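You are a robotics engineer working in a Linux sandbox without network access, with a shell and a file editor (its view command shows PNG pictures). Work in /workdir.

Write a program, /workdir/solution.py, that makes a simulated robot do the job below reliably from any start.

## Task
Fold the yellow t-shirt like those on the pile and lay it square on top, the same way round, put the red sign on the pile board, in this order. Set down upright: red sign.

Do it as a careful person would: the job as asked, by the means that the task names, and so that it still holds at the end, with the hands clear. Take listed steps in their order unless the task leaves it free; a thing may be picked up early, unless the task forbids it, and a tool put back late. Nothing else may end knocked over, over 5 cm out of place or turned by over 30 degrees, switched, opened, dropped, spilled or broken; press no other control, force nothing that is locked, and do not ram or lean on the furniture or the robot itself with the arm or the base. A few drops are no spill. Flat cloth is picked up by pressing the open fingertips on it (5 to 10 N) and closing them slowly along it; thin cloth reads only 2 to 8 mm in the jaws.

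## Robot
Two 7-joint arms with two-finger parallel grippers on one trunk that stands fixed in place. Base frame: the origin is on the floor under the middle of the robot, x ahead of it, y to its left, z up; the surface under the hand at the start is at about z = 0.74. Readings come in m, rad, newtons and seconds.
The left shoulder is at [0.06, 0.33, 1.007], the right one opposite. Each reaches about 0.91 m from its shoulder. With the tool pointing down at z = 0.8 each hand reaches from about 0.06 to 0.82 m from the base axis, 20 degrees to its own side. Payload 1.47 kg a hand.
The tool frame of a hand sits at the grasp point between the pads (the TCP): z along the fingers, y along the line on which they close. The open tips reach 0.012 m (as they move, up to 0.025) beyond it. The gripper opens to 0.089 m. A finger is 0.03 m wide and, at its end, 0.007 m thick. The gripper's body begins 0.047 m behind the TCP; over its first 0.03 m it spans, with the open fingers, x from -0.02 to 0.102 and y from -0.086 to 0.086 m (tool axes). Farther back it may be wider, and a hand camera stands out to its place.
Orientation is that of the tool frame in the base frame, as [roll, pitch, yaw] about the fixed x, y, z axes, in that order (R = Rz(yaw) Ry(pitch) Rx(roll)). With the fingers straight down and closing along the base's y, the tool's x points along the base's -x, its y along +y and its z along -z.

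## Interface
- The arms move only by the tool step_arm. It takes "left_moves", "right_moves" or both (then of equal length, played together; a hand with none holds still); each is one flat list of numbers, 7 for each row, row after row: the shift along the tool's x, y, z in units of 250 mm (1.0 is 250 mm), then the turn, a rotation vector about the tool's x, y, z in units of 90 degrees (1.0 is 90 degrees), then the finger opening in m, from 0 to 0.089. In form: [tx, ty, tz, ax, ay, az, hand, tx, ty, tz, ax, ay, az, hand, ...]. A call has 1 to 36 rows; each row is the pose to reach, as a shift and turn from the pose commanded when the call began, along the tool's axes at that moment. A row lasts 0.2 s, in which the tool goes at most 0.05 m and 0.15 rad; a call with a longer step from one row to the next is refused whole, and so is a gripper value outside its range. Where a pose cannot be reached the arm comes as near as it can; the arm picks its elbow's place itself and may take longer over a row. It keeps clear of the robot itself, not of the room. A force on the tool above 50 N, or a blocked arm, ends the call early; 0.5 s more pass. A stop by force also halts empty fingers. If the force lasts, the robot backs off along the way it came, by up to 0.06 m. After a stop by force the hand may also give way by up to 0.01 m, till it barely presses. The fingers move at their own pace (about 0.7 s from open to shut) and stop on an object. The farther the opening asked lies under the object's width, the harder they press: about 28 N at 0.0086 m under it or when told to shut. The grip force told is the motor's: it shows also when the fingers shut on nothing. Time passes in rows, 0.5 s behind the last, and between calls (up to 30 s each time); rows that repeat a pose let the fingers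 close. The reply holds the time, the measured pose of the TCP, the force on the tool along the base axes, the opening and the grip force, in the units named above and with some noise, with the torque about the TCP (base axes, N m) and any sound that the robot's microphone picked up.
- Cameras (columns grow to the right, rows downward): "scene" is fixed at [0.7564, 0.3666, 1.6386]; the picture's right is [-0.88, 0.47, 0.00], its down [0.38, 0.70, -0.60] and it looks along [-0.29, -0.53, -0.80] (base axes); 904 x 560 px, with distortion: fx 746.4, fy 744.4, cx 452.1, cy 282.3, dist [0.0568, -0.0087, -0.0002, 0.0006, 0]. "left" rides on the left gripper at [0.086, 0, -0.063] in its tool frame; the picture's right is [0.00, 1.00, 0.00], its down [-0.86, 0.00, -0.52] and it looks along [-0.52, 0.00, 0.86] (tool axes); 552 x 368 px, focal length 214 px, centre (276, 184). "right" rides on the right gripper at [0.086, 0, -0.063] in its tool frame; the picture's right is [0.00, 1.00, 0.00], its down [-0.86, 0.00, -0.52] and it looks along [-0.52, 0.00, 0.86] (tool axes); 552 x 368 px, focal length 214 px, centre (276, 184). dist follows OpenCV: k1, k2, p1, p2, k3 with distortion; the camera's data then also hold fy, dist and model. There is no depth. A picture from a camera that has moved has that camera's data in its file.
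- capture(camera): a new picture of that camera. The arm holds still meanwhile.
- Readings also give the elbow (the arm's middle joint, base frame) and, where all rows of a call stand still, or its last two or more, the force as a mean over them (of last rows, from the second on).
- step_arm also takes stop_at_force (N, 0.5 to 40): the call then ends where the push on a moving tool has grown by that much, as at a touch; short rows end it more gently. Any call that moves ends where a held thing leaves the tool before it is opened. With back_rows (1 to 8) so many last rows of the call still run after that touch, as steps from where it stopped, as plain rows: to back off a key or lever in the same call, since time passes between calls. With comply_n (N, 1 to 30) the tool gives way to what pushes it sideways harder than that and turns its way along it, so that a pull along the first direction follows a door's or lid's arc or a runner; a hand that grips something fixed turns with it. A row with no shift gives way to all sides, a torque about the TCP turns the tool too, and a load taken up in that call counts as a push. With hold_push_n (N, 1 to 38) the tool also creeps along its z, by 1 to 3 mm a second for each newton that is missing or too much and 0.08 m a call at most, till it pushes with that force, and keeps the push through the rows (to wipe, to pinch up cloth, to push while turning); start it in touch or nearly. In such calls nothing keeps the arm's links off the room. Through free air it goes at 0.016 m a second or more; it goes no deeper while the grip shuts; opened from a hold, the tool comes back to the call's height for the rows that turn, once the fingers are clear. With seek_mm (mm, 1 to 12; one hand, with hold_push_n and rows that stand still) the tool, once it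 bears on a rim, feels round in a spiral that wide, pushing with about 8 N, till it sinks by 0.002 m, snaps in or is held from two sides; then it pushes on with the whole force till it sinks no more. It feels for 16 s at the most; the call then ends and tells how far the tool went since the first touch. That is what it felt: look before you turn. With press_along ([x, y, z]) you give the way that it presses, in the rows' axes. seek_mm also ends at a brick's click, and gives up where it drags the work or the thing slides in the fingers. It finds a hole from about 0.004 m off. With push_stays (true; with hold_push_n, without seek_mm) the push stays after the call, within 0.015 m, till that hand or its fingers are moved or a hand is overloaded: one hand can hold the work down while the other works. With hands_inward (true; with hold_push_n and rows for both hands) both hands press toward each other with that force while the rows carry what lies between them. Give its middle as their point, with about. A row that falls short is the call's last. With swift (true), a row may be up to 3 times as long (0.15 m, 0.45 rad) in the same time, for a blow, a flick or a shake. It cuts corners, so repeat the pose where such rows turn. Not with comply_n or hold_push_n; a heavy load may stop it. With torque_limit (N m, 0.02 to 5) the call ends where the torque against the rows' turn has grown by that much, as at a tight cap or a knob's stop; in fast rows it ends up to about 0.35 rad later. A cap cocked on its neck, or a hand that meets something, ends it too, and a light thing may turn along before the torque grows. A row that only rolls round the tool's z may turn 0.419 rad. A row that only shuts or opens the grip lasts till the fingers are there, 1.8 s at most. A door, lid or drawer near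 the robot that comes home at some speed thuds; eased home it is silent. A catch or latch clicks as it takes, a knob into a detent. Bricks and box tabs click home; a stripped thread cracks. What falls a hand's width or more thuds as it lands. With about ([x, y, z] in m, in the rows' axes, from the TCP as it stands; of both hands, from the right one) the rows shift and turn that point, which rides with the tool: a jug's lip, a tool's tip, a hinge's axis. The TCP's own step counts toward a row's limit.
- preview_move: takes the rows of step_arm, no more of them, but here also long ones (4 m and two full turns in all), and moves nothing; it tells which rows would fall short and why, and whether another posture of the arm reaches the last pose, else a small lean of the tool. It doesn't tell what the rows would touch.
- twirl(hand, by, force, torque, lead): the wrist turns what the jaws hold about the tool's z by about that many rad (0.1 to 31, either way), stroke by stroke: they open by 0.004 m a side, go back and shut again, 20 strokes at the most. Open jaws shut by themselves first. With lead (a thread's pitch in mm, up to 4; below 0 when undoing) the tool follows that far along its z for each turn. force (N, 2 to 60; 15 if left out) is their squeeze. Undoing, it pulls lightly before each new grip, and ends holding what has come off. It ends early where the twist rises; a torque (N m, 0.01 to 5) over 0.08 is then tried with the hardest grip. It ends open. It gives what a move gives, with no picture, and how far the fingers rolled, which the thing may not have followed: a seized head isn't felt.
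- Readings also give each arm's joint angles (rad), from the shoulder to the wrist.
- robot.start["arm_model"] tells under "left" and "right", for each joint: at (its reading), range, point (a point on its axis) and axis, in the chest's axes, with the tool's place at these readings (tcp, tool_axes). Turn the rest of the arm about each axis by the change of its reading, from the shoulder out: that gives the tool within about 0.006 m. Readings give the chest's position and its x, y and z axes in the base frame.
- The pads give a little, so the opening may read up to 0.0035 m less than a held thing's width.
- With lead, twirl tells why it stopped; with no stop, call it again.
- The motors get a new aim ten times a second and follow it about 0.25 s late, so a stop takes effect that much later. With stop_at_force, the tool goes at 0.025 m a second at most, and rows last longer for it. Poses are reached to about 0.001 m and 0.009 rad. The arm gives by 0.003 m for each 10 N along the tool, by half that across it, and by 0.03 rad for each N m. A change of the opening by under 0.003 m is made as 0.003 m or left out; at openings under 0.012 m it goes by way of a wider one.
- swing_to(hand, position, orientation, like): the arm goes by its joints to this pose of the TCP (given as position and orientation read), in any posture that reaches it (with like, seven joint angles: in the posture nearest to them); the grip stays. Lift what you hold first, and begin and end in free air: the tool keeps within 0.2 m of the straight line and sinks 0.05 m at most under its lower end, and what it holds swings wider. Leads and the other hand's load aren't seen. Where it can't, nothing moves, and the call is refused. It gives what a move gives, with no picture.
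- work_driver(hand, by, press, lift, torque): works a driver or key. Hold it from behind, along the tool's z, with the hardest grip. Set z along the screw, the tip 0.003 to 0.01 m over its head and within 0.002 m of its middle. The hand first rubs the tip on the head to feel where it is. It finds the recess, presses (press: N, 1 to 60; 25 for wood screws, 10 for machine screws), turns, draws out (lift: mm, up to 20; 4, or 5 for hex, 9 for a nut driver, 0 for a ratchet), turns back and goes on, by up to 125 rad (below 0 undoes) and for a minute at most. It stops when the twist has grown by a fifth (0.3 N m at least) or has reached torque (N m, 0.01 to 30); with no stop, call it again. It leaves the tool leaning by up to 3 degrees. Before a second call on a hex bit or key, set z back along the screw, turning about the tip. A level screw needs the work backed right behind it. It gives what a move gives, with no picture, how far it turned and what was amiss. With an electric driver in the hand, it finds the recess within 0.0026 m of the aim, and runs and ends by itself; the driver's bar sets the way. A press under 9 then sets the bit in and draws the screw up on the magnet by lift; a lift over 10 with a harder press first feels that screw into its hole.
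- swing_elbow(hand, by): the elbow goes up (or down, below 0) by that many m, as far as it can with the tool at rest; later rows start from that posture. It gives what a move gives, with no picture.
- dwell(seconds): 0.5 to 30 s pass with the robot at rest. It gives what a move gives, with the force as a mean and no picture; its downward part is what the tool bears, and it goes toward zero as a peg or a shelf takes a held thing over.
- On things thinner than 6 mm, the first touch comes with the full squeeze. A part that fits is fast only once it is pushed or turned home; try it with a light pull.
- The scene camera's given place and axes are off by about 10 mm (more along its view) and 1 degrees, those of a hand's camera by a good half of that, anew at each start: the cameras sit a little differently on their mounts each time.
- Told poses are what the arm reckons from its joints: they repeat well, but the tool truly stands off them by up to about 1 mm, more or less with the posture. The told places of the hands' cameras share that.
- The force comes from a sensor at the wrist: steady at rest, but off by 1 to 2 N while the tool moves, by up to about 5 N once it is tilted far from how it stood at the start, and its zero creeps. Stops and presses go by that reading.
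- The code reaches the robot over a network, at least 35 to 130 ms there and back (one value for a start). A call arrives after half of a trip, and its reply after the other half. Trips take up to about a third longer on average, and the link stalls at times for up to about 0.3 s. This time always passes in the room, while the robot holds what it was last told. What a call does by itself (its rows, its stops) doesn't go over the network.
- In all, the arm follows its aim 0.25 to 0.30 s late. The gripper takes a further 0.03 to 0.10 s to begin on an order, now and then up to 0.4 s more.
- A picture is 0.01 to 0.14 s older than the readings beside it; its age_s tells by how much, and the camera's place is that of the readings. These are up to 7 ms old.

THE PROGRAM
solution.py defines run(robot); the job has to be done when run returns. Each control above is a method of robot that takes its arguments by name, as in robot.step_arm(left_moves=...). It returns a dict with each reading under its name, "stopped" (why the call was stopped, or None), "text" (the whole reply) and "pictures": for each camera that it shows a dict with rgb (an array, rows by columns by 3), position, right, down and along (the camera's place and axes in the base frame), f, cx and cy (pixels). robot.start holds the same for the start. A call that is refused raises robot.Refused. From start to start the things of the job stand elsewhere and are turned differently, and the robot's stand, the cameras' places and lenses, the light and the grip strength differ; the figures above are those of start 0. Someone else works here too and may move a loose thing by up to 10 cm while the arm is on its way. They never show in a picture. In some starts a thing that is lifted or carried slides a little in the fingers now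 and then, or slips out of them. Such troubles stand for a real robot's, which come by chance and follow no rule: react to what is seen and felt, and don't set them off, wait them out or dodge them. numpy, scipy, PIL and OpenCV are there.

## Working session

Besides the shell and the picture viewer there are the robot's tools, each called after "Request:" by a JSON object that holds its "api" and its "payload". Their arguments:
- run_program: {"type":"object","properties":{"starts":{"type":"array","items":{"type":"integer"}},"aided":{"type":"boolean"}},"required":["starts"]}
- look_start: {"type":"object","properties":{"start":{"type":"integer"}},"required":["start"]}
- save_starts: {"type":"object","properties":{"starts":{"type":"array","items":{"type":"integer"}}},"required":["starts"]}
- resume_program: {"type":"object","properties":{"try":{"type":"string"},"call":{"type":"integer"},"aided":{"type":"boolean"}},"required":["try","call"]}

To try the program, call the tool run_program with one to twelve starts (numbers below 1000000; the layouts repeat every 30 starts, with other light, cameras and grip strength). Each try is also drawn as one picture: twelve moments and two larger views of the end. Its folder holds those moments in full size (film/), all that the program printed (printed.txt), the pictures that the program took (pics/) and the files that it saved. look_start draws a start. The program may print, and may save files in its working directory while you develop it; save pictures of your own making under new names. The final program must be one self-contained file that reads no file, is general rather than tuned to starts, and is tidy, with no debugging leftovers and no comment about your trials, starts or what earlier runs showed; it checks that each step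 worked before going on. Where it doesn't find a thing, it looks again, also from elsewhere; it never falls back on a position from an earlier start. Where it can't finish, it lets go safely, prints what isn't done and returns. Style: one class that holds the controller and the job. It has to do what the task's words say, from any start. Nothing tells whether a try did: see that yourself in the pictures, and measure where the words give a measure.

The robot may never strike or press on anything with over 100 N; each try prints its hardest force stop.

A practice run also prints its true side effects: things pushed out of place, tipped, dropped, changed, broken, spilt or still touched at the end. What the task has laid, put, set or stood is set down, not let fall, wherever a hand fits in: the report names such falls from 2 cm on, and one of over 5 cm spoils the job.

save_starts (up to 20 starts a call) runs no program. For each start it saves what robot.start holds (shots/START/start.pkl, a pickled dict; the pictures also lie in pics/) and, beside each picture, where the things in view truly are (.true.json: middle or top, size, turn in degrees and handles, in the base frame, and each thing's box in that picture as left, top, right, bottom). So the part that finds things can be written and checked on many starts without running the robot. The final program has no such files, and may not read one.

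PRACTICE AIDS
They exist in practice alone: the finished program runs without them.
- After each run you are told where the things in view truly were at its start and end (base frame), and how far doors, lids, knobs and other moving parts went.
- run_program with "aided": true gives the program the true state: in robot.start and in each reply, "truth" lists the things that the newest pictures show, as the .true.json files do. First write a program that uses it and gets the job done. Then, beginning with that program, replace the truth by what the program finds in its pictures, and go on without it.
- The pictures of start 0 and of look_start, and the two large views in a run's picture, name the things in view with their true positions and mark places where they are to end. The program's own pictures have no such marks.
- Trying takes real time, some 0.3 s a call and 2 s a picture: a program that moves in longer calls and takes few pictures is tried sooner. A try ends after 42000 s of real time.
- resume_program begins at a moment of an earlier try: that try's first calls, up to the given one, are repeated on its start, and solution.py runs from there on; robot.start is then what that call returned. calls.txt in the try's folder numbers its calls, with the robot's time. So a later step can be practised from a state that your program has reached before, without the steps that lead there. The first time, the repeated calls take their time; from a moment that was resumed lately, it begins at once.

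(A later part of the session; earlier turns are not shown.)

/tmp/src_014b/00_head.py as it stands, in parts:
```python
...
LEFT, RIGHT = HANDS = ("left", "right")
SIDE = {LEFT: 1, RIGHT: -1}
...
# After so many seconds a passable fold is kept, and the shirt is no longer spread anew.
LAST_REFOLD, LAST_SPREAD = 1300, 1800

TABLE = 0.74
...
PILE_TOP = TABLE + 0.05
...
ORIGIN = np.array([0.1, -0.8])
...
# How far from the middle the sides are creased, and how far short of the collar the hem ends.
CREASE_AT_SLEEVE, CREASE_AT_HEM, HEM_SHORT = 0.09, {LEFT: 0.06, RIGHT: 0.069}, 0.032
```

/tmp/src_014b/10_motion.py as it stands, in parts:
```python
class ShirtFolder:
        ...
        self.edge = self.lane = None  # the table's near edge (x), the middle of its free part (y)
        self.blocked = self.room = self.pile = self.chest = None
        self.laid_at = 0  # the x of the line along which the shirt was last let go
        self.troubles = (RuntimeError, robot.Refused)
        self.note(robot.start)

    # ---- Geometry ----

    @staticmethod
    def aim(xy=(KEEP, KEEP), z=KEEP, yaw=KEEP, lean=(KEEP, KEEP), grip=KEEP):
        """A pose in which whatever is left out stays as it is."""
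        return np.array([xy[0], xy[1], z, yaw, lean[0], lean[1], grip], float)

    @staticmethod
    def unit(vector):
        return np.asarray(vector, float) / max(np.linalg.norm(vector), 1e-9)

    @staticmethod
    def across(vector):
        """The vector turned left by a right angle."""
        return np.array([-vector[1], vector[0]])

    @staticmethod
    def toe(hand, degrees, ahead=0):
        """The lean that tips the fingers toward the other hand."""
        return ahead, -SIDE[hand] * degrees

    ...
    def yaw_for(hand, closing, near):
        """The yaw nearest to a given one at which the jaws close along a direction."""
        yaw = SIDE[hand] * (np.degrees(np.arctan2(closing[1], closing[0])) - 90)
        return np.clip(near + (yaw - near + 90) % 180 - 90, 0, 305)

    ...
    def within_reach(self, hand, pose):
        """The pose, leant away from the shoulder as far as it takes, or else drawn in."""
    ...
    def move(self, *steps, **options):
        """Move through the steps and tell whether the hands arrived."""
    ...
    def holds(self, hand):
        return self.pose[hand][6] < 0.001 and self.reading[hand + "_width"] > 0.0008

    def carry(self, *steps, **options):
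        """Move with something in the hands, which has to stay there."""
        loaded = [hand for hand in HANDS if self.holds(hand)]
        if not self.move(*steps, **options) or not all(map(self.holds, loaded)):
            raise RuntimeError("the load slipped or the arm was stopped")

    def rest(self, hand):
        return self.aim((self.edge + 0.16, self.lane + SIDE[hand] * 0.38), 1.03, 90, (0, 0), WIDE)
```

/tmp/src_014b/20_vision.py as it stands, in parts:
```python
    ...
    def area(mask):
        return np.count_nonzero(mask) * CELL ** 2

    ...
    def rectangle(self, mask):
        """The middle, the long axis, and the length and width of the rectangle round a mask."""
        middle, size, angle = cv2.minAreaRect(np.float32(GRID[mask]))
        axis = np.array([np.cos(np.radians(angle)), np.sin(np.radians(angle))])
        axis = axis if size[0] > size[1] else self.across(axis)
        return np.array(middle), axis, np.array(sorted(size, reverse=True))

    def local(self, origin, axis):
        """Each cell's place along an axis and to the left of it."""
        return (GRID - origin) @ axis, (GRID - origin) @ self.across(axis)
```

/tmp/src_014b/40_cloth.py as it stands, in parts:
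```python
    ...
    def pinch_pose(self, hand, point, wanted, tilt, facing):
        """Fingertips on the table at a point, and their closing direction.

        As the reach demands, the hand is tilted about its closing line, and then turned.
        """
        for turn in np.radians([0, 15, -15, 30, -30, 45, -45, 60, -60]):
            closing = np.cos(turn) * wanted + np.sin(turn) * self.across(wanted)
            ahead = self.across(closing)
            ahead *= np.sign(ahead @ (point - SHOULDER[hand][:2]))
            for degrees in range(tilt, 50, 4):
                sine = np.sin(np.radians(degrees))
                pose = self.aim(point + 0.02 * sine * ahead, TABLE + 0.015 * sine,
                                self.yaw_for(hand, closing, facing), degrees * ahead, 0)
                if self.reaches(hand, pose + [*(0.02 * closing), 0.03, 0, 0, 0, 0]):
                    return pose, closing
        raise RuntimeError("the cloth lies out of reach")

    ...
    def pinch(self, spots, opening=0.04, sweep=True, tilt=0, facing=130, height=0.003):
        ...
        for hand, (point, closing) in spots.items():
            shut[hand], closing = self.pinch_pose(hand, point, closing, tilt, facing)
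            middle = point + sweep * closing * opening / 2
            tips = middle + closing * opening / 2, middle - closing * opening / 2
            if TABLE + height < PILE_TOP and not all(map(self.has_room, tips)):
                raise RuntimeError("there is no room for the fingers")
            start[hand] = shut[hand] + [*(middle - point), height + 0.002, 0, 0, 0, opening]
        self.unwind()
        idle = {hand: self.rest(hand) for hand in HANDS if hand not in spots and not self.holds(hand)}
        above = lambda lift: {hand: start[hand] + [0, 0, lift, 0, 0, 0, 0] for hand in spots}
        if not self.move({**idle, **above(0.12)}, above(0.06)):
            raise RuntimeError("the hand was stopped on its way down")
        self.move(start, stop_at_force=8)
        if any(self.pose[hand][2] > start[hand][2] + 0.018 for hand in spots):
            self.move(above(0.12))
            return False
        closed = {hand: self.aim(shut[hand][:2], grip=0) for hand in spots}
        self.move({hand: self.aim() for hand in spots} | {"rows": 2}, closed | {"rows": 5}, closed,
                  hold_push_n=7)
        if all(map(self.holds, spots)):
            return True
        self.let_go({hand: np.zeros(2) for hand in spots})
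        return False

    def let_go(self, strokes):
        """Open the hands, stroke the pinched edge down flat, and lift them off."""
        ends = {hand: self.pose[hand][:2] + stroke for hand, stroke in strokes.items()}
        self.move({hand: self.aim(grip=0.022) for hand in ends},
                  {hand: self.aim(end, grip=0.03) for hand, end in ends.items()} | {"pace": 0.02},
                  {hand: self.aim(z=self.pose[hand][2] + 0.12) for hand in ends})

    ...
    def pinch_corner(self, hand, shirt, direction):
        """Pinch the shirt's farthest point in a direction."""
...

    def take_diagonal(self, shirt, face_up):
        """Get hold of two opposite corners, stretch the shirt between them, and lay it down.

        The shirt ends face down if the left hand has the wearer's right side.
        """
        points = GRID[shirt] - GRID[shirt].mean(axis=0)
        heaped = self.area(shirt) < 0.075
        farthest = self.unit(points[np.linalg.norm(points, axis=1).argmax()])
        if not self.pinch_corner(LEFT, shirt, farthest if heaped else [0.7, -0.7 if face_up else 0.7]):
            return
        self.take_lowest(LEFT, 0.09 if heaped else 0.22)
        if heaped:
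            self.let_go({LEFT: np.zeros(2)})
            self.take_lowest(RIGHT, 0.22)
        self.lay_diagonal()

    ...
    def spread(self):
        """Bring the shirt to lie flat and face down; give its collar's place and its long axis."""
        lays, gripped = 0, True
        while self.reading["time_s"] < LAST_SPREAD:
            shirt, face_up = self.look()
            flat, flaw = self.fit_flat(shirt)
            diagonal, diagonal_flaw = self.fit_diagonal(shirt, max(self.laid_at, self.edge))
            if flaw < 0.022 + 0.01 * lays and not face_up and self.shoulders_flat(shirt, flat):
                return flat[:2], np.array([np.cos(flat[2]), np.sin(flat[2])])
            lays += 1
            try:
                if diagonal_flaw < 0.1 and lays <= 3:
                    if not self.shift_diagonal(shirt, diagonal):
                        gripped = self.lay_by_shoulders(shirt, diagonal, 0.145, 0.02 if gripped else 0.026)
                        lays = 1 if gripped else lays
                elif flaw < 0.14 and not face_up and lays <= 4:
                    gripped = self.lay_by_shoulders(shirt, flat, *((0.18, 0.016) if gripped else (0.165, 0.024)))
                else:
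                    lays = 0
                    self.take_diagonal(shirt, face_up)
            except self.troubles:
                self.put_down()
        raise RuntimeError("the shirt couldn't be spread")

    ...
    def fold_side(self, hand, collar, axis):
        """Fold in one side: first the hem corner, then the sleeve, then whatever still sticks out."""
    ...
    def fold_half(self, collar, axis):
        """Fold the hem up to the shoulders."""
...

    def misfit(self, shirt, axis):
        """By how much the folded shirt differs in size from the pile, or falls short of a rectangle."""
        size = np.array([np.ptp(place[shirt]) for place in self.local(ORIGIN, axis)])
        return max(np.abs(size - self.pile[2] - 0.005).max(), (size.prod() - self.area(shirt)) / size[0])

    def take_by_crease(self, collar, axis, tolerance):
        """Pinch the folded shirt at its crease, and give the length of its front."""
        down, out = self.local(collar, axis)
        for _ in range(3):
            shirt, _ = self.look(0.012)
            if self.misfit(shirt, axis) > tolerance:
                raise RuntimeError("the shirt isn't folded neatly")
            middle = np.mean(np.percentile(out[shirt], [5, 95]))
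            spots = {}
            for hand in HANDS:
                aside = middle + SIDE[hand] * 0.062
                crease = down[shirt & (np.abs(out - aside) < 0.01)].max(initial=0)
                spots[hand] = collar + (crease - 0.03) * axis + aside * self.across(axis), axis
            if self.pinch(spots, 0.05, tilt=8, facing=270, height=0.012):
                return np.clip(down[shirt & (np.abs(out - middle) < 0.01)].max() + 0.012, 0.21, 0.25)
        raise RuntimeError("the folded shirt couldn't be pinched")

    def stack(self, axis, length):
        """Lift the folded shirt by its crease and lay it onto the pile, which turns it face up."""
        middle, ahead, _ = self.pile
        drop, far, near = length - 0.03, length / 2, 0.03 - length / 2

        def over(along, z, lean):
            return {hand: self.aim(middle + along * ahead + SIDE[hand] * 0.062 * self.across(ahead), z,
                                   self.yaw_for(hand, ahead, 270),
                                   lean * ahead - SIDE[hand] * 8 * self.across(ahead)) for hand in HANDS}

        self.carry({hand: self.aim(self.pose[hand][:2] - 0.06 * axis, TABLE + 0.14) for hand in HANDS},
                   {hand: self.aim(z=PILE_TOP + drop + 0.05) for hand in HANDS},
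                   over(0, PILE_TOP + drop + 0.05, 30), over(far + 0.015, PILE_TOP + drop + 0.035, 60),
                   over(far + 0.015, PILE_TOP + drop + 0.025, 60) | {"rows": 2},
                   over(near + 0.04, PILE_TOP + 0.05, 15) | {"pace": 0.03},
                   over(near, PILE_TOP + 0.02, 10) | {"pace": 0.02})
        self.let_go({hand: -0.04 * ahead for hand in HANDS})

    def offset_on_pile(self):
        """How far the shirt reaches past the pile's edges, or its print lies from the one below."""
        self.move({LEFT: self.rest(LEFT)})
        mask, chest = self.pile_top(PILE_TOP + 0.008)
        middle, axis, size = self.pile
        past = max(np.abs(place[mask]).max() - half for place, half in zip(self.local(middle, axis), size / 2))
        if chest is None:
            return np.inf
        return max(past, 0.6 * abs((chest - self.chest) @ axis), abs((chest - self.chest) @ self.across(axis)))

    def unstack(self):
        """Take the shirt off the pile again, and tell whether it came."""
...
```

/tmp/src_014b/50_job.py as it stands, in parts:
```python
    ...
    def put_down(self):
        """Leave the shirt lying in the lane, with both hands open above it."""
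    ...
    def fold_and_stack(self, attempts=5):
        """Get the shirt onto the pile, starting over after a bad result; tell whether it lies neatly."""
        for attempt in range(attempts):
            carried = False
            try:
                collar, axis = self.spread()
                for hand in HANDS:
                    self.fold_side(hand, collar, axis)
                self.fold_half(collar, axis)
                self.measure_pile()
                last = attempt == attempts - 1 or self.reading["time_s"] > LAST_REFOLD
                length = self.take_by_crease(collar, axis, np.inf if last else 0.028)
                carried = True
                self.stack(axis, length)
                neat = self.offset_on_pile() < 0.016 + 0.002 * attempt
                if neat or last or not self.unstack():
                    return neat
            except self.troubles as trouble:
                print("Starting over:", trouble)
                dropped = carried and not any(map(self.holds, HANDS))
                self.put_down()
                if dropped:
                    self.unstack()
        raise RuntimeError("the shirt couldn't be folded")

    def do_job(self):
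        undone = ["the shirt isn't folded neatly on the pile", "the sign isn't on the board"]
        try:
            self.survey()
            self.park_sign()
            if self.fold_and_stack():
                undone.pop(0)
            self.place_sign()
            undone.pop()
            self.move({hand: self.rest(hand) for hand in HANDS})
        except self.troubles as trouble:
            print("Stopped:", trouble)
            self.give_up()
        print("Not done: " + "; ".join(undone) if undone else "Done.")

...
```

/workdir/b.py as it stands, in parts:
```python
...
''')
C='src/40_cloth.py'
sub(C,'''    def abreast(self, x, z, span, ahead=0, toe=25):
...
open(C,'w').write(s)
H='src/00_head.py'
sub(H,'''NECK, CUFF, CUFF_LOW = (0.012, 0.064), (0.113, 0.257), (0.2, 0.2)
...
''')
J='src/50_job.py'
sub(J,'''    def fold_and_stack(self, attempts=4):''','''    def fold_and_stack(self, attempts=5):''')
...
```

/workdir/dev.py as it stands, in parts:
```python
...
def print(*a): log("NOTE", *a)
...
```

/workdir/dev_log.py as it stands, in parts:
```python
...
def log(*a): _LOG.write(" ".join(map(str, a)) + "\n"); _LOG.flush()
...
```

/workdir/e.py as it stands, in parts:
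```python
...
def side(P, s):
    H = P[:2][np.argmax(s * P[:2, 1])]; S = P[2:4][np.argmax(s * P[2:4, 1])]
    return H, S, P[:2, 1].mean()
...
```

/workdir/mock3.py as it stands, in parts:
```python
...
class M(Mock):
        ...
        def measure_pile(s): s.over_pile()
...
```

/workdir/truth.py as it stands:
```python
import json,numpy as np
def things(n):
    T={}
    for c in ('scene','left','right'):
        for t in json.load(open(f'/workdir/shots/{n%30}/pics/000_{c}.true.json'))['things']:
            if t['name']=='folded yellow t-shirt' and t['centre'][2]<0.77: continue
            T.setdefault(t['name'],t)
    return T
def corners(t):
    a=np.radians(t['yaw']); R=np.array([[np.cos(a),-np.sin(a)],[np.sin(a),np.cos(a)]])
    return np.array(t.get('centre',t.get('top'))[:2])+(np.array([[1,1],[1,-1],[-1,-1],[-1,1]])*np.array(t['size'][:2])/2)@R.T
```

```bash
cd /workdir && python - <<'E'
import re
def sub(f,a,b):
    s=open(f).read(); assert s.count(a)==1,(f,a,s.count(a)); open(f,'w').write(s.replace(a,b))
H,M,C,J='src/00_head.py','src/10_motion.py','src/40_cloth.py','src/50_job.py'
sub(H,'LAST_REFOLD, LAST_SPREAD = 1300, 1800','LAST_REFOLD, LAST_SPREAD = 1400, 2400')
sub(H,'= 0.09, {LEFT: 0.06, RIGHT: 0.069}, 0.032','= 0.094, {LEFT: 0.062, RIGHT: 0.072}, 0.032')
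sub(M,'self.reading[hand + "_width"] > 0.0008','self.reading[hand + "_width"] > 0.0004')
sub(C,'''        idle = {hand: self.rest(hand) for hand in HANDS if hand not in spots and not self.holds(hand)}
''','''        idle = {hand: self.rest(hand) for hand in HANDS if hand not in spots and not self.holds(hand)}
        for hand, pose in idle.items():
            pose[1] = SIDE[hand] * max(SIDE[hand] * pose[1], SIDE[hand] * middle[1] + 0.32)
''')
sub(C,'''        self.move({hand: self.aim() for hand in spots} | {"rows": 2}, closed | {"rows": 5}, closed,
                  hold_push_n=7)
''','''        self.move({hand: self.aim() for hand in spots} | {"rows": 3}, closed | {"rows": 5}, closed,
                  hold_push_n=float(7 / np.cos(np.radians(tilt))))
''')
sub(C,'''    def take_diagonal(self, shirt, face_up):''','''    def take_diagonal(self, shirt, face_up, turn):''')
sub(C,'''        The shirt ends face down if the left hand has the wearer's right side.
''','''        The shirt ends face down if the left hand has the wearer's right side. With a turn
        (in degrees), the first corner is sought in another direction.
''')
sub(C,'''        if not self.pinch_corner(LEFT, shirt, farthest if heaped else [0.7, -0.7 if face_up else 0.7]):
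            return
''','''        direction = farthest if heaped else np.array([0.7, -0.7 if face_up else 0.7])
        if not self.pinch_corner(LEFT, shirt, self.turned(direction, turn)):
            raise RuntimeError("a corner of the shirt couldn't be pinched")
''')
sub(M if False else H,'''    @staticmethod
    def toe(''','''    def turned(self, vector, degrees):
        return np.cos(np.radians(degrees)) * vector + np.sin(np.radians(degrees)) * self.across(vector)

    @staticmethod
    def toe(''') if '    def toe(' in open(H).read() else sub(M,'''    @staticmethod
    def toe(''','''    def turned(self, vector, degrees):
        return np.cos(np.radians(degrees)) * vector + np.sin(np.radians(degrees)) * self.across(vector)

    @staticmethod
    def toe(''')
sub(C,'''        for turn in np.radians([0, 15, -15, 30, -30, 45, -45, 60, -60]):
            closing = np.cos(turn) * wanted + np.sin(turn) * self.across(wanted)
''','''        for turn in (0, 15, -15, 30, -30, 45, -45, 60, -60):
            closing = self.turned(wanted, turn)
''')
sub(C,'''        lays, gripped = 0, True
''','''        lays, misses, gripped = 0, 0, True
''')
sub(C,'''                if diagonal_flaw < 0.1 and lays <= 3:''','''                if diagonal_flaw < 0.1 and lays <= 3 and not misses:''')
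sub(C,'''                elif flaw < 0.14 and not face_up and lays <= 4:''','''                elif flaw < 0.14 and not face_up and lays <= 4 and not misses:''')
sub(C,'''                    self.take_diagonal(shirt, face_up)
            except self.troubles:
''','''                    self.take_diagonal(shirt, face_up, 80 * max(misses - 1, 0))
                misses = 0
            except self.troubles:
                misses += 1
''')
s=open(C).read()
a=s.index('    def misfit('); b=s.index('    def take_by_crease(')
s=s[:a]+'''    def is_neat(self, shirt, axis):
        """Whether the folded shirt has the size of the pile and about fills its rectangle."""
        size = np.array([np.ptp(place[shirt]) for place in self.local(ORIGIN, axis)])
        return np.abs(size - self.pile[2] - [0.003, 0.009]).max() < 0.025 and self.area(shirt) > 0.85 * size.prod()

'''+s[b:]
s=s.replace('def take_by_crease(self, collar, axis, tolerance):','def take_by_crease(self, collar, axis, strict):').replace('if self.misfit(shirt, axis) > tolerance:','if strict and not self.is_neat(shirt, axis):')
a=s.index('    def stack('); b=s.index('    def offset_on_pile(')
s=s[:a]+'''    def stack(self, axis, length):
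        """Lift the folded shirt by its crease and lay it onto the pile, which turns it face up."""
        middle, ahead, _ = self.pile
        far, near, high = length / 2 + 0.015, 0.03 - length / 2, PILE_TOP + length - 0.03

        def over(along, z, lean, skew=0):
            places = {LEFT: [along, 0.062], RIGHT: [along + skew, skew / 3 - 0.062]}
            return {hand: self.aim(middle + np.dot(place, [ahead, self.across(ahead)]), z,
                                   self.yaw_for(hand, ahead, 270),
                                   lean * ahead - SIDE[hand] * 8 * self.across(ahead))
                    for hand, place in places.items()}

        # Where the left hand falls short of the far edge, the right one holds back with it.
        for short in np.arange(0, 0.1, 0.003):
            pose = over(far - short, high + 0.025, 60)[LEFT]
            if np.array_equal(self.within_reach(LEFT, pose)[:2], pose[:2]):
                break
        skew, lower = min(short, 0.03), min(short, 0.06) / 3
        self.carry({hand: self.aim(self.pose[hand][:2] - 0.06 * axis, TABLE + 0.14) for hand in HANDS},
                   {hand: self.aim(z=high + 0.05) for hand in HANDS},
                   over(0, high + 0.05, 30), over(far - short, high + 0.035, 60, skew),
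                   over(far - short, high + 0.025 - lower, 60, skew) | {"rows": 2},
                   over(near + 0.04, PILE_TOP + 0.05, 15) | {"pace": 0.03},
                   over(near, PILE_TOP + 0.02, 10) | {"pace": 0.02})
        self.let_go({hand: -0.04 * ahead for hand in HANDS})

'''+s[b:]
open(C,'w').write(s)
s=open(J).read()
a=s.index('        for attempt in range(attempts):'); b=s.index('    def do_job(')
s=s[:a]+'''        carried = False  # whether the shirt may have come down on the pile
        for attempt in range(attempts):
            try:
                collar, axis = self.spread()
                carried = False
                for hand in HANDS:
                    self.fold_side(hand, collar, axis)
                self.fold_half(collar, axis)
                self.measure_pile()
                last = attempt == attempts - 1 or self.reading["time_s"] > LAST_REFOLD
                length = self.take_by_crease(collar, axis, strict=not last)
                carried = True
                self.stack(axis, length)
                neat = self.offset_on_pile() < 0.019 + 0.001 * attempt
                if neat or last or not self.unstack():
                    return neat
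            except self.troubles as trouble:
                print("Starting over:", trouble)
                dropped = carried and not any(map(self.holds, HANDS))
                self.put_down()
                if self.reading["time_s"] > LAST_SPREAD:
                    break
                if dropped:
                    self.unstack()
        raise RuntimeError("the shirt couldn't be folded")

'''+s[b:]
open(J,'w').write(s)
s=open('dev.py').read()
a=s.index('    def misfit('); b=s.index('    def offset_on_pile(')
s=s[:a]+'''    def is_neat(self, shirt, axis):
        r = super().is_neat(shirt, axis); size = np.array([np.ptp(p[shirt]) for p in self.local(ORIGIN, axis)])
        log("NOTE package", size.round(3), "fill %.2f" % (self.area(shirt) / size.prod()), r); return r
'''+s[b:]
open('dev.py','w').write(s)
E
sh build.sh; diff -r /tmp/src_014b src | head -150; python mock2.py 0 6 8 12 14 17 25 3 2>&1 | tail -12; python mock3.py 0 5 12 | tail -4
```

```text
diff -r /tmp/src_014b/00_head.py src/00_head.py
15c15
< LAST_REFOLD, LAST_SPREAD = 1300, 1800
---
> LAST_REFOLD, LAST_SPREAD = 1400, 2400
42c42
< CREASE_AT_SLEEVE, CREASE_AT_HEM, HEM_SHORT = 0.09, {LEFT: 0.06, RIGHT: 0.069}, 0.032
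---
> CREASE_AT_SLEEVE, CREASE_AT_HEM, HEM_SHORT = 0.094, {LEFT: 0.062, RIGHT: 0.072}, 0.032
diff -r /tmp/src_014b/10_motion.py src/10_motion.py
37a38,40
>     def turned(self, vector, degrees):
>         return np.cos(np.radians(degrees)) * vector + np.sin(np.radians(degrees)) * self.across(vector)
> 
162c165
<         return self.pose[hand][6] < 0.001 and self.reading[hand + "_width"] > 0.0008
---
>         return self.pose[hand][6] < 0.001 and self.reading[hand + "_width"] > 0.0004
diff -r /tmp/src_014b/40_cloth.py src/40_cloth.py
8,9c8,9
<         for turn in np.radians([0, 15, -15, 30, -30, 45, -45, 60, -60]):
<             closing = np.cos(turn) * wanted + np.sin(turn) * self.across(wanted)
---
>         for turn in (0, 15, -15, 30, -30, 45, -45, 60, -60):
>             closing = self.turned(wanted, turn)
38a39,40
>         for hand, pose in idle.items():
>             pose[1] = SIDE[hand] * max(SIDE[hand] * pose[1], SIDE[hand] * middle[1] + 0.32)
47,48c49,50
<         self.move({hand: self.aim() for hand in spots} | {"rows": 2}, closed | {"rows": 5}, closed,
<                   hold_push_n=7)
---
>         self.move({hand: self.aim() for hand in spots} | {"rows": 3}, closed | {"rows": 5}, closed,
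>                   hold_push_n=float(7 / np.cos(np.radians(tilt))))
164c166
<     def take_diagonal(self, shirt, face_up):
---
>     def take_diagonal(self, shirt, face_up, turn):
167c169,170
<         The shirt ends face down if the left hand has the wearer's right side.
---
>         The shirt ends face down if the left hand has the wearer's right side. With a turn
>         (in degrees), the first corner is sought in another direction.
172,173c175,177
<         if not self.pinch_corner(LEFT, shirt, farthest if heaped else [0.7, -0.7 if face_up else 0.7]):
<             return
---
>         direction = farthest if heaped else np.array([0.7, -0.7 if face_up else 0.7])
>         if not self.pinch_corner(LEFT, shirt, self.turned(direction, turn)):
>             raise RuntimeError("a corner of the shirt couldn't be pinched")
231c235
<         lays, gripped = 0, True
---
>         lays, misses, gripped = 0, 0, True
240c244
<                 if diagonal_flaw < 0.1 and lays <= 3:
---
>                 if diagonal_flaw < 0.1 and lays <= 3 and not misses:
244c248
<                 elif flaw < 0.14 and not face_up and lays <= 4:
---
>                 elif flaw < 0.14 and not face_up and lays <= 4 and not misses:
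248c252,253
<                     self.take_diagonal(shirt, face_up)
---
>                     self.take_diagonal(shirt, face_up, 80 * max(misses - 1, 0))
>                 misses = 0
249a255
>                 misses += 1
321,322c327,328
<     def misfit(self, shirt, axis):
<         """By how much the folded shirt differs in size from the pile, or falls short of a rectangle."""
---
>     def is_neat(self, shirt, axis):
>         """Whether the folded shirt has the size of the pile and about fills its rectangle."""
324c330
<         return max(np.abs(size - self.pile[2] - 0.005).max(), (size.prod() - self.area(shirt)) / size[0])
---
>         return np.abs(size - self.pile[2] - [0.003, 0.009]).max() < 0.025 and self.area(shirt) > 0.85 * size.prod()
326c332
<     def take_by_crease(self, collar, axis, tolerance):
---
>     def take_by_crease(self, collar, axis, strict):
331c337
<             if self.misfit(shirt, axis) > tolerance:
---
>             if strict and not self.is_neat(shirt, axis):
346c352
<         drop, far, near = length - 0.03, length / 2, 0.03 - length / 2
---
>         far, near, high = length / 2 + 0.015, 0.03 - length / 2, PILE_TOP + length - 0.03
348,349c354,356
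<         def over(along, z, lean):
<             return {hand: self.aim(middle + along * ahead + SIDE[hand] * 0.062 * self.across(ahead), z,
---
>         def over(along, z, lean, skew=0):
>             places = {LEFT: [along, 0.062], RIGHT: [along + skew, skew / 3 - 0.062]}
>             return {hand: self.aim(middle + np.dot(place, [ahead, self.across(ahead)]), z,
351c358,359
<                                    lean * ahead - SIDE[hand] * 8 * self.across(ahead)) for hand in HANDS}
---
>                                    lean * ahead - SIDE[hand] * 8 * self.across(ahead))
>                     for hand, place in places.items()}
352a361,366
>         # Where the left hand falls short of the far edge, the right one holds back with it.
>         for short in np.arange(0, 0.1, 0.003):
>             pose = over(far - short, high + 0.025, 60)[LEFT]
>             if np.array_equal(self.within_reach(LEFT, pose)[:2], pose[:2]):
>                 break
>         skew, lower = min(short, 0.03), min(short, 0.06) / 3
354,356c368,370
<                    {hand: self.aim(z=PILE_TOP + drop + 0.05) for hand in HANDS},
<                    over(0, PILE_TOP + drop + 0.05, 30), over(far + 0.015, PILE_TOP + drop + 0.035, 60),
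<                    over(far + 0.015, PILE_TOP + drop + 0.025, 60) | {"rows": 2},
---
>                    {hand: self.aim(z=high + 0.05) for hand in HANDS},
>                    over(0, high + 0.05, 30), over(far - short, high + 0.035, 60, skew),
>                    over(far - short, high + 0.025 - lower, 60, skew) | {"rows": 2},
diff -r /tmp/src_014b/50_job.py src/50_job.py
20a21
>         carried = False  # whether the shirt may have come down on the pile
22d22
<             carried = False
24a25
>                 carried = False
30c31
<                 length = self.take_by_crease(collar, axis, np.inf if last else 0.028)
---
>                 length = self.take_by_crease(collar, axis, strict=not last)
33c34
<                 neat = self.offset_on_pile() < 0.016 + 0.002 * attempt
---
>                 neat = self.offset_on_pile() < 0.019 + 0.001 * attempt
39a41,42
>                 if self.reading["time_s"] > LAST_SPREAD:
>                     break
0 253 0.009 pinch/pinch/fold_half 0.638 carry/stack/fold_and_stack 
6 252 0.009 pinch/pinch/fold_half 0.638 carry/stack/fold_and_stack 
8 255 0.009 pinch/pinch/fold_half 0.638 let_go/fold_over/fold_side 
12 254 0.009 pinch/pinch/fold_half 0.638 pinch/pinch/fold_side 
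14 254 0.009 pinch/pinch/fold_half 0.638 carry/stack/fold_and_stack 
17 257 0.009 pinch/pinch/fold_half 0.638 carry/stack/fold_and_stack 
25 257 0.009 pinch/pinch/fold_half 0.637 let_go/fold_over/fold_side 
3 258 0.009 pinch/pinch/fold_half 0.638 carry/stack/fold_and_stack 
set()
0 256 0.009 pinch/pinch/fold_half 0.638 carry/stack/fold_and_stack 
5 255 0.009 pinch/pinch/fold_half 0.637 carry/stack/fold_and_stack 
12 259 0.009 pinch/pinch/fold_half 0.638 carry/stretch/lay_diagonal 
{"TROUBLE the shirt's edge isn't where it should be\n"}
```

```bash
cd /workdir && cat runs/01[234]_start*/log.txt | grep -o "w=[-0-9.e]* g=[0-9.]*" | awk -F'[= ]' '$2<0.002{c[$2]++} END{for(k in c) print k, c[k]}' | sort -n | tr '\n' ';'; echo; for n in 0 5 12; do python mock3.py $n | tail -2; done; python - <<'E'
import sys; sys.path.insert(0,'/workdir')
E
grep -B3 "PINCH.*False" runs/014_start*/log.txt | grep -v PINCH | grep "n=8" | cut -c1-300 | head
```

```text
0.0 17;0.0007 1;0.0008 1;0.001 1;0.0013 1;0.0015 5;0.0016 14;0.0017 10;0.0019 76;
0 256 0.009 pinch/pinch/fold_half 0.638 carry/stack/fold_and_stack 
{"TROUBLE the shirt's edge isn't where it should be\n"}
5 255 0.009 pinch/pinch/fold_half 0.637 carry/stack/fold_and_stack 
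{"TROUBLE the shirt's edge isn't where it should be\n"}
12 259 0.009 pinch/pinch/fold_half 0.638 carry/stretch/lay_diagonal 
{"TROUBLE the shirt's edge isn't where it should be\n"}
runs/014_start1020/log.txt-#149 t=366.3 real=29 n=8 | l [0.752, 0.048, 0.772] w=0.0028 g=20.8 f=[0.0, 1.1, 4.9] q=[0.1, 1.0, 0.4, 1.5, 0.5, 0.1, -1.0] | r [0.77, -0.038, 0.772] w=0.0 g=2.8 f=[0.4, -1.0, 3.4] q=[0.1, 1.0, 0.4, 1.4, 0.3, 0.2, -0.9]
runs/014_start1028/log.txt-#263 t=702.8 real=20 n=8 | l [0.562, 0.197, 0.767] w=0.0023 g=18.1 f=[0.6, 1.4, 6.0] q=[0.6, 0.5, -0.3, 2.0, 0.3, 0.6, -0.3] | r [0.758, 0.009, 0.769] w=0.0 g=8.4 f=[0.8, -1.3, 5.1] q=[0.0, 1.3, 0.6, 1.0, 0.3, 0.7, -1.5]
runs/014_start1032/log.txt-#615 t=1634.8 real=24 n=8 | l [0.73, 0.182, 0.767] w=0.0 g=9.8 f=[0.9, -1.5, 5.6] q=[0.1, 1.0, 0.2, 1.1, -0.2, 1.0, -1.7] | r [0.521, -0.004, 0.767] w=0.0023 g=21.1 f=[0.4, -2.1, 6.8] q=[0.5, 0.6, 0.1, 1.8, -0.1, 0.7, 0.4]
runs/014_start1042/log.txt-#159 t=364.0 real=22 n=8 | l [0.712, 0.165, 0.772] w=0.0 g=18.7 f=[-0.5, 0.5, 3.4] q=[0.2, 0.7, 0.1, 1.7, 1.4, 0.3, -1.8] | r [0.719, 0.083, 0.771] w=0.002 g=9.7 f=[-0.9, -1.0, 4.8] q=[0.3, 1.1, 0.3, 1.4, 0.1, 0.1, -0.5]
runs/014_start1047/log.txt-#120 t=258.0 real=29 n=8 | l [0.716, 0.129, 0.772] w=0.0024 g=23.5 f=[0.0, 1.3, 6.1] q=[0.1, 0.8, 0.3, 1.7, 1.1, 0.2, -1.7] | r [0.717, 0.042, 0.772] w=0.0 g=1.6 f=[0.1, -1.2, 4.2] q=[0.3, 1.0, 0.3, 1.5, 0.3, 0.0, -0.7]
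```

```bash
cd /workdir && python mock3.py 0 >/dev/null; grep -v "^#" /tmp/log.txt | cut -c1-120 | head -30
```

```text
SWING left
SWING right
LOOK area 0.038 star True lane 0.048
FIT [0.236 0.081 0.043] 2.481 0.923
PINCH {'left': [0.62, 0.007, 0.6, 0.8]} True
PINCH {'right': [0.669, 0.029, -0.323, 0.947]} True
PINCH {'left': [0.669, 0.029, 0.316, 0.949]} True
LOOK area 0.108 star True lane 0.048
FIT [ 0.287  0.046 -0.019] 0.325 0.094
TROUBLE the shirt's edge isn't where it should be
LOOK area 0.1066 star True lane 0.048
FIT [ 0.339  0.063 -0.045] 0.432 0.0
PINCH {'left': [0.635, 0.165, -0.033, 0.999]} True
PINCH {'right': [0.669, 0.029, -0.323, 0.947]} True
LOOK area 0.1066 star True lane 0.048
FIT [ 0.339  0.063 -0.045] 0.432 0.0
PINCH {'left': [0.419, 0.2, -0.152, 0.988]} True
PINCH {'right': [0.418, -0.103, -0.158, 0.987]} True
NOTE aside -0.080
NOTE shifted
LOOK area 0.1394 star True lane 0.048
FIT [ 0.324  0.048 -0.051] 0.052 0.088
TROUBLE the shirt's edge isn't where it should be
LOOK area 0.1468 star True lane 0.048
FIT [ 0.326  0.048 -0.048] 0.002 0.068
LOOK area 0.1326 star True lane 0.048
PINCH {'left': [0.736, 0.158, 0.048, 0.999]} True
LOOK area 0.1326 star True lane 0.048
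PINCH {'left': [0.458, 0.174, 0.048, 0.999]} True
LOOK area 0.0674 star True lane 0.048
```

```bash
cd /workdir && sed -i 's/if diagonal_flaw < 0.1 and lays <= 3 and not misses:/if diagonal_flaw < min(0.1, flaw) and lays <= 3 and not misses:/' src/40_cloth.py && sh build.sh && python mock2.py 0 1 2 | tail -4 && python mock3.py 0 5 | tail -3 && cp -r src /tmp/src_015
```

```text
0 253 0.009 pinch/pinch/fold_half 0.638 carry/stack/fold_and_stack 
1 255 0.009 pinch/pinch/fold_half 0.638 carry/stack/fold_and_stack 
2 252 0.009 pinch/pinch/fold_half 0.637 let_go/fold_over/fold_side 
set()
0 268 0.009 pinch/pinch/fold_half 0.638 carry/stack/fold_and_stack 
5 267 0.009 pinch/pinch/fold_half 0.637 carry/stack/fold_and_stack 
{"TROUBLE the shirt's edge isn't where it should be\n"}
```

Request:
{"api": "run_program", "payload": {"starts": [2010,2022,2018,2017,2024,2027,2011,2012,2013,2020,2021,2039]}}

```text
start 2010: the program ran to its end; ended at 497 s after 204 calls; force stops 0; side effects: none; picture: runs/015_start2010/film.png
truly, at the start (base frame, m): yellow t-shirt middle [0.561, 0.078, 0.774], its own corners (two of the hem, then the upper outer ends) [[0.62, 0.084, 0.742], [0.579, 0.079, 0.741], [0.524, 0.176, 0.741], [0.607, 0.002, 0.741]], the middle of its top edge [0.468, 0.085, 0.741], 20% lying open; red sign middle [0.397, -0.24, 0.758], turned -90.0 degrees; pile board top [0.637, -0.315, 0.749], turned -98.0 degrees; pile board middle [0.637, -0.315, 0.744], turned -98.0 degrees; folded yellow t-shirt middle [0.684, -0.316, 0.78], turned -97.0 degrees; folded yellow t-shirt middle [0.677, -0.322, 0.759], turned -99.0 degrees; shirt basket middle [0.585, 0.359, 0.765], turned -71.0 degrees
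truly, at the end (base frame, m): yellow t-shirt middle [0.663, -0.316, 0.806], its own corners (two of the hem, then the upper outer ends) [[0.742, -0.329, 0.803], [0.759, -0.358, 0.802], [0.7, -0.273, 0.811], [0.665, -0.353, 0.803]], the middle of its top edge [0.761, -0.341, 0.794], 27% lying open; red sign middle [0.502, -0.284, 0.767], turned -97.0 degrees; shirt basket middle [0.585, 0.359, 0.765], turned -71.0 degrees; folded yellow t-shirt middle [0.683, -0.316, 0.78], turned -97.0 degrees; pile board middle [0.637, -0.315, 0.744], turned -98.0 degrees; folded yellow t-shirt middle [0.677, -0.322, 0.759], turned -99.0 degrees

start 2022: the program ran to its end; ended at 675 s after 269 calls; force stops 0; side effects: none; picture: runs/015_start2022/film.png
truly, at the start (base frame, m): yellow t-shirt middle [0.611, 0.128, 0.774], its own corners (two of the hem, then the upper outer ends) [[0.67, 0.134, 0.742], [0.629, 0.129, 0.741], [0.574, 0.226, 0.741], [0.657, 0.052, 0.741]], the middle of its top edge [0.518, 0.135, 0.741], 20% lying open; red sign middle [0.447, -0.19, 0.758], turned -90.0 degrees; pile board top [0.691, -0.243, 0.749], turned -107.0 degrees; pile board middle [0.691, -0.243, 0.744], turned -107.0 degrees; folded yellow t-shirt middle [0.736, -0.252, 0.78], turned -106.0 degrees; folded yellow t-shirt middle [0.729, -0.256, 0.759], turned -108.0 degrees
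truly, at the end (base frame, m): yellow t-shirt middle [0.714, -0.248, 0.806], its own corners (two of the hem, then the upper outer ends) [[0.816, -0.185, 0.792], [0.788, -0.304, 0.797], [0.768, -0.223, 0.805], [0.721, -0.298, 0.813]], the middle of its top edge [0.821, -0.274, 0.792], 28% lying open; red sign middle [0.562, -0.189, 0.767], turned -108.0 degrees; pile board middle [0.691, -0.243, 0.744], turned -107.0 degrees; folded yellow t-shirt middle [0.729, -0.256, 0.759], turned -108.0 degrees; shirt basket middle [0.72, 0.427, 0.765], turned -109.0 degrees

start 2018: the program ran to its end; ended at 1445 s after 543 calls; force stops 0; side effects: none; picture: runs/015_start2018/film.png
truly, at the start (base frame, m): yellow t-shirt middle [0.611, 0.128, 0.774], its own corners (two of the hem, then the upper outer ends) [[0.67, 0.134, 0.742], [0.629, 0.129, 0.741], [0.574, 0.226, 0.741], [0.657, 0.052, 0.741]], the middle of its top edge [0.518, 0.135, 0.741], 20% lying open; red sign middle [0.447, -0.19, 0.758], turned -90.0 degrees; pile board top [0.709, -0.239, 0.749], turned -92.0 degrees; pile board middle [0.709, -0.239, 0.744], turned -92.0 degrees; folded yellow t-shirt middle [0.756, -0.236, 0.78], turned -91.0 degrees; folded yellow t-shirt middle [0.75, -0.241, 0.759], turned -94.0 degrees
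truly, at the end (base frame, m): yellow t-shirt middle [0.739, -0.234, 0.807], its own corners (two of the hem, then the upper outer ends) [[0.816, -0.22, 0.796], [0.822, -0.331, 0.796], [0.744, -0.17, 0.814], [0.768, -0.232, 0.818]], the middle of its top edge [0.837, -0.24, 0.792], 28% lying open; red sign middle [0.576, -0.229, 0.767], turned -91.0 degrees; shirt basket middle [0.655, 0.425, 0.765], turned -105.0 degrees; folded yellow t-shirt middle [0.755, -0.236, 0.78], turned -91.0 degrees; pile board middle [0.709, -0.239, 0.744], turned -92.0 degrees; folded yellow t-shirt middle [0.75, -0.241, 0.759], turned -94.0 degrees

start 2017: the program ran to its end; ended at 700 s after 278 calls; force stops 0; side effects: none; picture: runs/015_start2017/film.png
truly, at the start (base frame, m): yellow t-shirt middle [0.569, 0.182, 0.774], its own corners (two of the hem, then the upper outer ends) [[0.51, 0.176, 0.742], [0.551, 0.181, 0.741], [0.606, 0.084, 0.741], [0.523, 0.258, 0.741]], the middle of its top edge [0.662, 0.175, 0.741], 21% lying open; red sign middle [0.397, -0.14, 0.758], turned -90.0 degrees; pile board top [0.644, -0.226, 0.749], turned -75.0 degrees; pile board middle [0.644, -0.226, 0.744], turned -75.0 degrees; folded yellow t-shirt middle [0.688, -0.209, 0.78], turned -73.0 degrees
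truly, at the end (base frame, m): yellow t-shirt middle [0.677, -0.211, 0.804], its own corners (two of the hem, then the upper outer ends) [[0.766, -0.174, 0.796], [0.773, -0.245, 0.798], [0.719, -0.161, 0.804], [0.735, -0.224, 0.814]], the middle of its top edge [0.784, -0.17, 0.792], 28% lying open; red sign middle [0.513, -0.25, 0.767], turned -73.0 degrees; folded yellow t-shirt middle [0.687, -0.209, 0.78], turned -73.0 degrees; pile board middle [0.644, -0.226, 0.744], turned -75.0 degrees; folded yellow t-shirt middle [0.684, -0.216, 0.759], turned -76.0 degrees; shirt basket middle [0.691, 0.513, 0.765], turned -93.0 degrees

start 2024: the program ran to its end; ended at 478 s after 195 calls; force stops 0; side effects: none; picture: runs/015_start2024/film.png
truly, at the start (base frame, m): yellow t-shirt middle [0.519, 0.082, 0.774], its own corners (two of the hem, then the upper outer ends) [[0.46, 0.076, 0.742], [0.501, 0.081, 0.741], [0.556, -0.016, 0.741], [0.473, 0.158, 0.741]], the middle of its top edge [0.612, 0.075, 0.741], 21% lying open; red sign middle [0.347, -0.24, 0.758], turned -90.0 degrees; pile board top [0.602, -0.313, 0.749], turned -102.0 degrees; pile board middle [0.602, -0.313, 0.744], turned -102.0 degrees; folded yellow t-shirt middle [0.648, -0.318, 0.78], turned -101.0 degrees; folded yellow t-shirt middle [0.642, -0.322, 0.759], turned -104.0 degrees
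truly, at the end (base frame, m): yellow t-shirt middle [0.634, -0.314, 0.803], its own corners (two of the hem, then the upper outer ends) [[0.728, -0.334, 0.799], [0.724, -0.366, 0.8], [0.671, -0.276, 0.807], [0.675, -0.356, 0.807]], the middle of its top edge [0.74, -0.335, 0.793], 27% lying open; red sign middle [0.47, -0.288, 0.767], turned -101.0 degrees; folded yellow t-shirt middle [0.648, -0.318, 0.78], turned -101.0 degrees; pile board middle [0.602, -0.313, 0.744], turned -102.0 degrees; folded yellow t-shirt middle [0.642, -0.322, 0.759], turned -104.0 degrees; shirt basket middle [0.634, 0.424, 0.765], turned -108.0 degrees

start 2027: the program ran to its end; ended at 398 s after 181 calls; force stops 0; side effects: none; picture: runs/015_start2027/film.png
truly, at the start (base frame, m): yellow t-shirt middle [0.561, 0.078, 0.774], its own corners (two of the hem, then the upper outer ends) [[0.62, 0.084, 0.742], [0.579, 0.079, 0.741], [0.524, 0.176, 0.741], [0.607, 0.002, 0.741]], the middle of its top edge [0.468, 0.085, 0.741], 20% lying open; red sign middle [0.398, -0.265, 0.758], turned -65.0 degrees; pile board top [0.639, -0.325, 0.749], turned -87.0 degrees; pile board middle [0.639, -0.325, 0.744], turned -87.0 degrees; folded yellow t-shirt middle [0.685, -0.317, 0.78], turned -85.0 degrees; folded yellow t-shirt middle [0.679, -0.324, 0.759], turned -88.0 degrees
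truly, at the end (base frame, m): yellow t-shirt middle [0.68, -0.321, 0.806], its own corners (two of the hem, then the upper outer ends) [[0.759, -0.287, 0.798], [0.793, -0.361, 0.794], [0.708, -0.284, 0.809], [0.717, -0.368, 0.808]], the middle of its top edge [0.782, -0.314, 0.794], 27% lying open; red sign middle [0.508, -0.329, 0.767], turned -85.0 degrees; shirt basket middle [0.628, 0.455, 0.765], turned -103.0 degrees; folded yellow t-shirt middle [0.684, -0.317, 0.78], turned -85.0 degrees; pile board middle [0.639, -0.325, 0.744], turned -87.0 degrees; folded yellow t-shirt middle [0.679, -0.324, 0.759], turned -88.0 degrees

start 2011: the program ran to its end; ended at 320 s after 149 calls; force stops 0; side effects: none; picture: runs/015_start2011/film.png
truly, at the start (base frame, m): yellow t-shirt middle [0.519, 0.082, 0.774], its own corners (two of the hem, then the upper outer ends) [[0.46, 0.076, 0.742], [0.501, 0.081, 0.741], [0.556, -0.016, 0.741], [0.473, 0.158, 0.741]], the middle of its top edge [0.612, 0.075, 0.741], 21% lying open; red sign middle [0.347, -0.24, 0.758], turned -90.0 degrees; pile board top [0.612, -0.311, 0.749], turned -78.0 degrees; folded yellow t-shirt middle [0.656, -0.296, 0.78], turned -77.0 degrees; pile board middle [0.612, -0.311, 0.744], turned -78.0 degrees; folded yellow t-shirt middle [0.652, -0.303, 0.759], turned -79.0 degrees
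truly, at the end (base frame, m): yellow t-shirt middle [0.642, -0.296, 0.804], its own corners (two of the hem, then the upper outer ends) [[0.736, -0.259, 0.796], [0.728, -0.304, 0.81], [0.666, -0.26, 0.808], [0.695, -0.299, 0.813]], the middle of its top edge [0.748, -0.28, 0.793], 27% lying open; red sign middle [0.478, -0.334, 0.767], turned -77.0 degrees; folded yellow t-shirt middle [0.655, -0.296, 0.78], turned -77.0 degrees; pile board middle [0.612, -0.311, 0.744], turned -78.0 degrees; shirt basket middle [0.632, 0.442, 0.765], turned -82.0 degrees; folded yellow t-shirt middle [0.652, -0.303, 0.759], turned -79.0 degrees

start 2012: the program ran to its end; ended at 452 s after 190 calls; force stops 0; side effects: none; picture: runs/015_start2012/film.png
truly, at the start (base frame, m): yellow t-shirt middle [0.519, 0.082, 0.774], its own corners (two of the hem, then the upper outer ends) [[0.46, 0.076, 0.742], [0.501, 0.081, 0.741], [0.556, -0.016, 0.741], [0.473, 0.158, 0.741]], the middle of its top edge [0.612, 0.075, 0.741], 21% lying open; red sign middle [0.347, -0.24, 0.758], turned -90.0 degrees; pile board top [0.591, -0.323, 0.749], turned -73.0 degrees; folded yellow t-shirt middle [0.633, -0.305, 0.78], turned -72.0 degrees; pile board middle [0.591, -0.323, 0.744], turned -73.0 degrees; folded yellow t-shirt middle [0.63, -0.312, 0.759], turned -75.0 degrees
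truly, at the end (base frame, m): yellow t-shirt middle [0.625, -0.307, 0.805], its own corners (two of the hem, then the upper outer ends) [[0.703, -0.26, 0.813], [0.736, -0.311, 0.8], [0.639, -0.259, 0.801], [0.671, -0.339, 0.811]], the middle of its top edge [0.719, -0.277, 0.808], 26% lying open; red sign middle [0.463, -0.348, 0.767], turned -72.0 degrees; folded yellow t-shirt middle [0.633, -0.305, 0.78], turned -72.0 degrees; pile board middle [0.591, -0.323, 0.744], turned -73.0 degrees; shirt basket middle [0.611, 0.479, 0.765], turned -89.0 degrees; folded yellow t-shirt middle [0.63, -0.312, 0.759], turned -75.0 degrees

start 2013: the program ran to its end; ended at 387 s after 168 calls; force stops 0; side effects: none; picture: runs/015_start2013/film.png
truly, at the start (base frame, m): yellow t-shirt middle [0.561, 0.128, 0.774], its own corners (two of the hem, then the upper outer ends) [[0.62, 0.134, 0.742], [0.579, 0.129, 0.741], [0.524, 0.226, 0.741], [0.607, 0.052, 0.741]], the middle of its top edge [0.468, 0.135, 0.741], 20% lying open; red sign middle [0.397, -0.172, 0.758], turned -89.0 degrees; pile board top [0.646, -0.256, 0.749], turned -90.0 degrees; pile board middle [0.646, -0.256, 0.744], turned -90.0 degrees; folded yellow t-shirt middle [0.692, -0.25, 0.78], turned -88.0 degrees; folded yellow t-shirt middle [0.687, -0.256, 0.759], turned -91.0 degrees
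truly, at the end (base frame, m): yellow t-shirt middle [0.684, -0.245, 0.807], its own corners (two of the hem, then the upper outer ends) [[0.758, -0.172, 0.797], [0.748, -0.267, 0.803], [0.716, -0.282, 0.813], [0.725, -0.266, 0.822]], the middle of its top edge [0.785, -0.24, 0.792], 28% lying open; red sign middle [0.512, -0.252, 0.767], turned -90.0 degrees; shirt basket middle [0.589, 0.491, 0.765], turned -58.0 degrees; folded yellow t-shirt middle [0.692, -0.25, 0.78], turned -88.0 degrees; pile board middle [0.646, -0.256, 0.744], turned -90.0 degrees; folded yellow t-shirt middle [0.687, -0.256, 0.759], turned -91.0 degrees

start 2020: the program ran to its end; ended at 522 s after 211 calls; force stops 0; side effects: none; picture: runs/015_start2020/film.png
truly, at the start (base frame, m): yellow t-shirt middle [0.561, 0.178, 0.774], its own corners (two of the hem, then the upper outer ends) [[0.62, 0.184, 0.742], [0.579, 0.179, 0.741], [0.524, 0.276, 0.741], [0.607, 0.102, 0.741]], the middle of its top edge [0.468, 0.185, 0.741], 20% lying open; red sign middle [0.395, -0.172, 0.758], turned -98.0 degrees; pile board top [0.642, -0.213, 0.749], turned -93.0 degrees; pile board middle [0.642, -0.213, 0.744], turned -93.0 degrees; folded yellow t-shirt middle [0.688, -0.211, 0.78], turned -92.0 degrees; folded yellow t-shirt middle [0.682, -0.217, 0.759], turned -95.0 degrees
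truly, at the end (base frame, m): yellow t-shirt middle [0.675, -0.21, 0.803], its own corners (two of the hem, then the upper outer ends) [[0.776, -0.124, 0.798], [0.777, -0.263, 0.797], [0.712, -0.179, 0.801], [0.701, -0.249, 0.803]], the middle of its top edge [0.783, -0.222, 0.793], 30% lying open; red sign middle [0.506, -0.216, 0.767], turned -91.0 degrees; folded yellow t-shirt middle [0.687, -0.211, 0.78], turned -92.0 degrees; pile board middle [0.642, -0.213, 0.744], turned -93.0 degrees; folded yellow t-shirt middle [0.682, -0.217, 0.759], turned -95.0 degrees; shirt basket middle [0.727, 0.556, 0.765], turned -87.0 degrees

start 2021: the program ran to its end; ended at 383 s after 170 calls; force stops 0; side effects: none; picture: runs/015_start2021/film.png
truly, at the start (base frame, m): yellow t-shirt middle [0.519, 0.082, 0.774], its own corners (two of the hem, then the upper outer ends) [[0.46, 0.076, 0.742], [0.501, 0.081, 0.741], [0.556, -0.016, 0.741], [0.473, 0.158, 0.741]], the middle of its top edge [0.612, 0.075, 0.741], 21% lying open; red sign middle [0.345, -0.273, 0.758], turned -72.0 degrees; pile board top [0.565, -0.294, 0.749], turned -91.0 degrees; folded yellow t-shirt middle [0.611, -0.29, 0.78], turned -90.0 degrees; pile board middle [0.565, -0.294, 0.744], turned -91.0 degrees; folded yellow t-shirt middle [0.606, -0.296, 0.759], turned -93.0 degrees
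truly, at the end (base frame, m): yellow t-shirt middle [0.591, -0.289, 0.804], its own corners (two of the hem, then the upper outer ends) [[0.711, -0.201, 0.8], [0.671, -0.325, 0.814], [0.617, -0.296, 0.795], [0.602, -0.299, 0.809]], the middle of its top edge [0.691, -0.293, 0.798], 29% lying open; red sign middle [0.429, -0.29, 0.767], turned -90.0 degrees; folded yellow t-shirt middle [0.611, -0.29, 0.78], turned -90.0 degrees; pile board middle [0.565, -0.294, 0.744], turned -91.0 degrees; shirt basket middle [0.594, 0.453, 0.765], turned -77.0 degrees; folded yellow t-shirt middle [0.606, -0.296, 0.759], turned -93.0 degrees

start 2039: the program ran to its end; ended at 360 s after 174 calls; force stops 0; side effects: none; picture: runs/015_start2039/film.png
truly, at the start (base frame, m): yellow t-shirt middle [0.519, 0.082, 0.774], its own corners (two of the hem, then the upper outer ends) [[0.46, 0.076, 0.742], [0.501, 0.081, 0.741], [0.556, -0.016, 0.741], [0.473, 0.158, 0.741]], the middle of its top edge [0.612, 0.075, 0.741], 21% lying open; red sign middle [0.347, -0.21, 0.758], turned -76.0 degrees; pile board top [0.609, -0.308, 0.749], turned -69.0 degrees; folded yellow t-shirt middle [0.65, -0.286, 0.78], turned -67.0 degrees; pile board middle [0.609, -0.308, 0.744], turned -69.0 degrees; folded yellow t-shirt middle [0.647, -0.294, 0.759], turned -70.0 degrees
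truly, at the end (base frame, m): yellow t-shirt middle [0.642, -0.29, 0.804], its own corners (two of the hem, then the upper outer ends) [[0.723, -0.245, 0.799], [0.772, -0.318, 0.803], [0.65, -0.234, 0.802], [0.686, -0.289, 0.811]], the middle of its top edge [0.739, -0.254, 0.8], 27% lying open; red sign middle [0.476, -0.33, 0.767], turned -68.0 degrees; shirt basket middle [0.56, 0.412, 0.765], turned -124.0 degrees; folded yellow t-shirt middle [0.65, -0.286, 0.78], turned -67.0 degrees; pile board middle [0.609, -0.308, 0.744], turned -69.0 degrees; folded yellow t-shirt middle [0.647, -0.294, 0.759], turned -70.0 degrees
```

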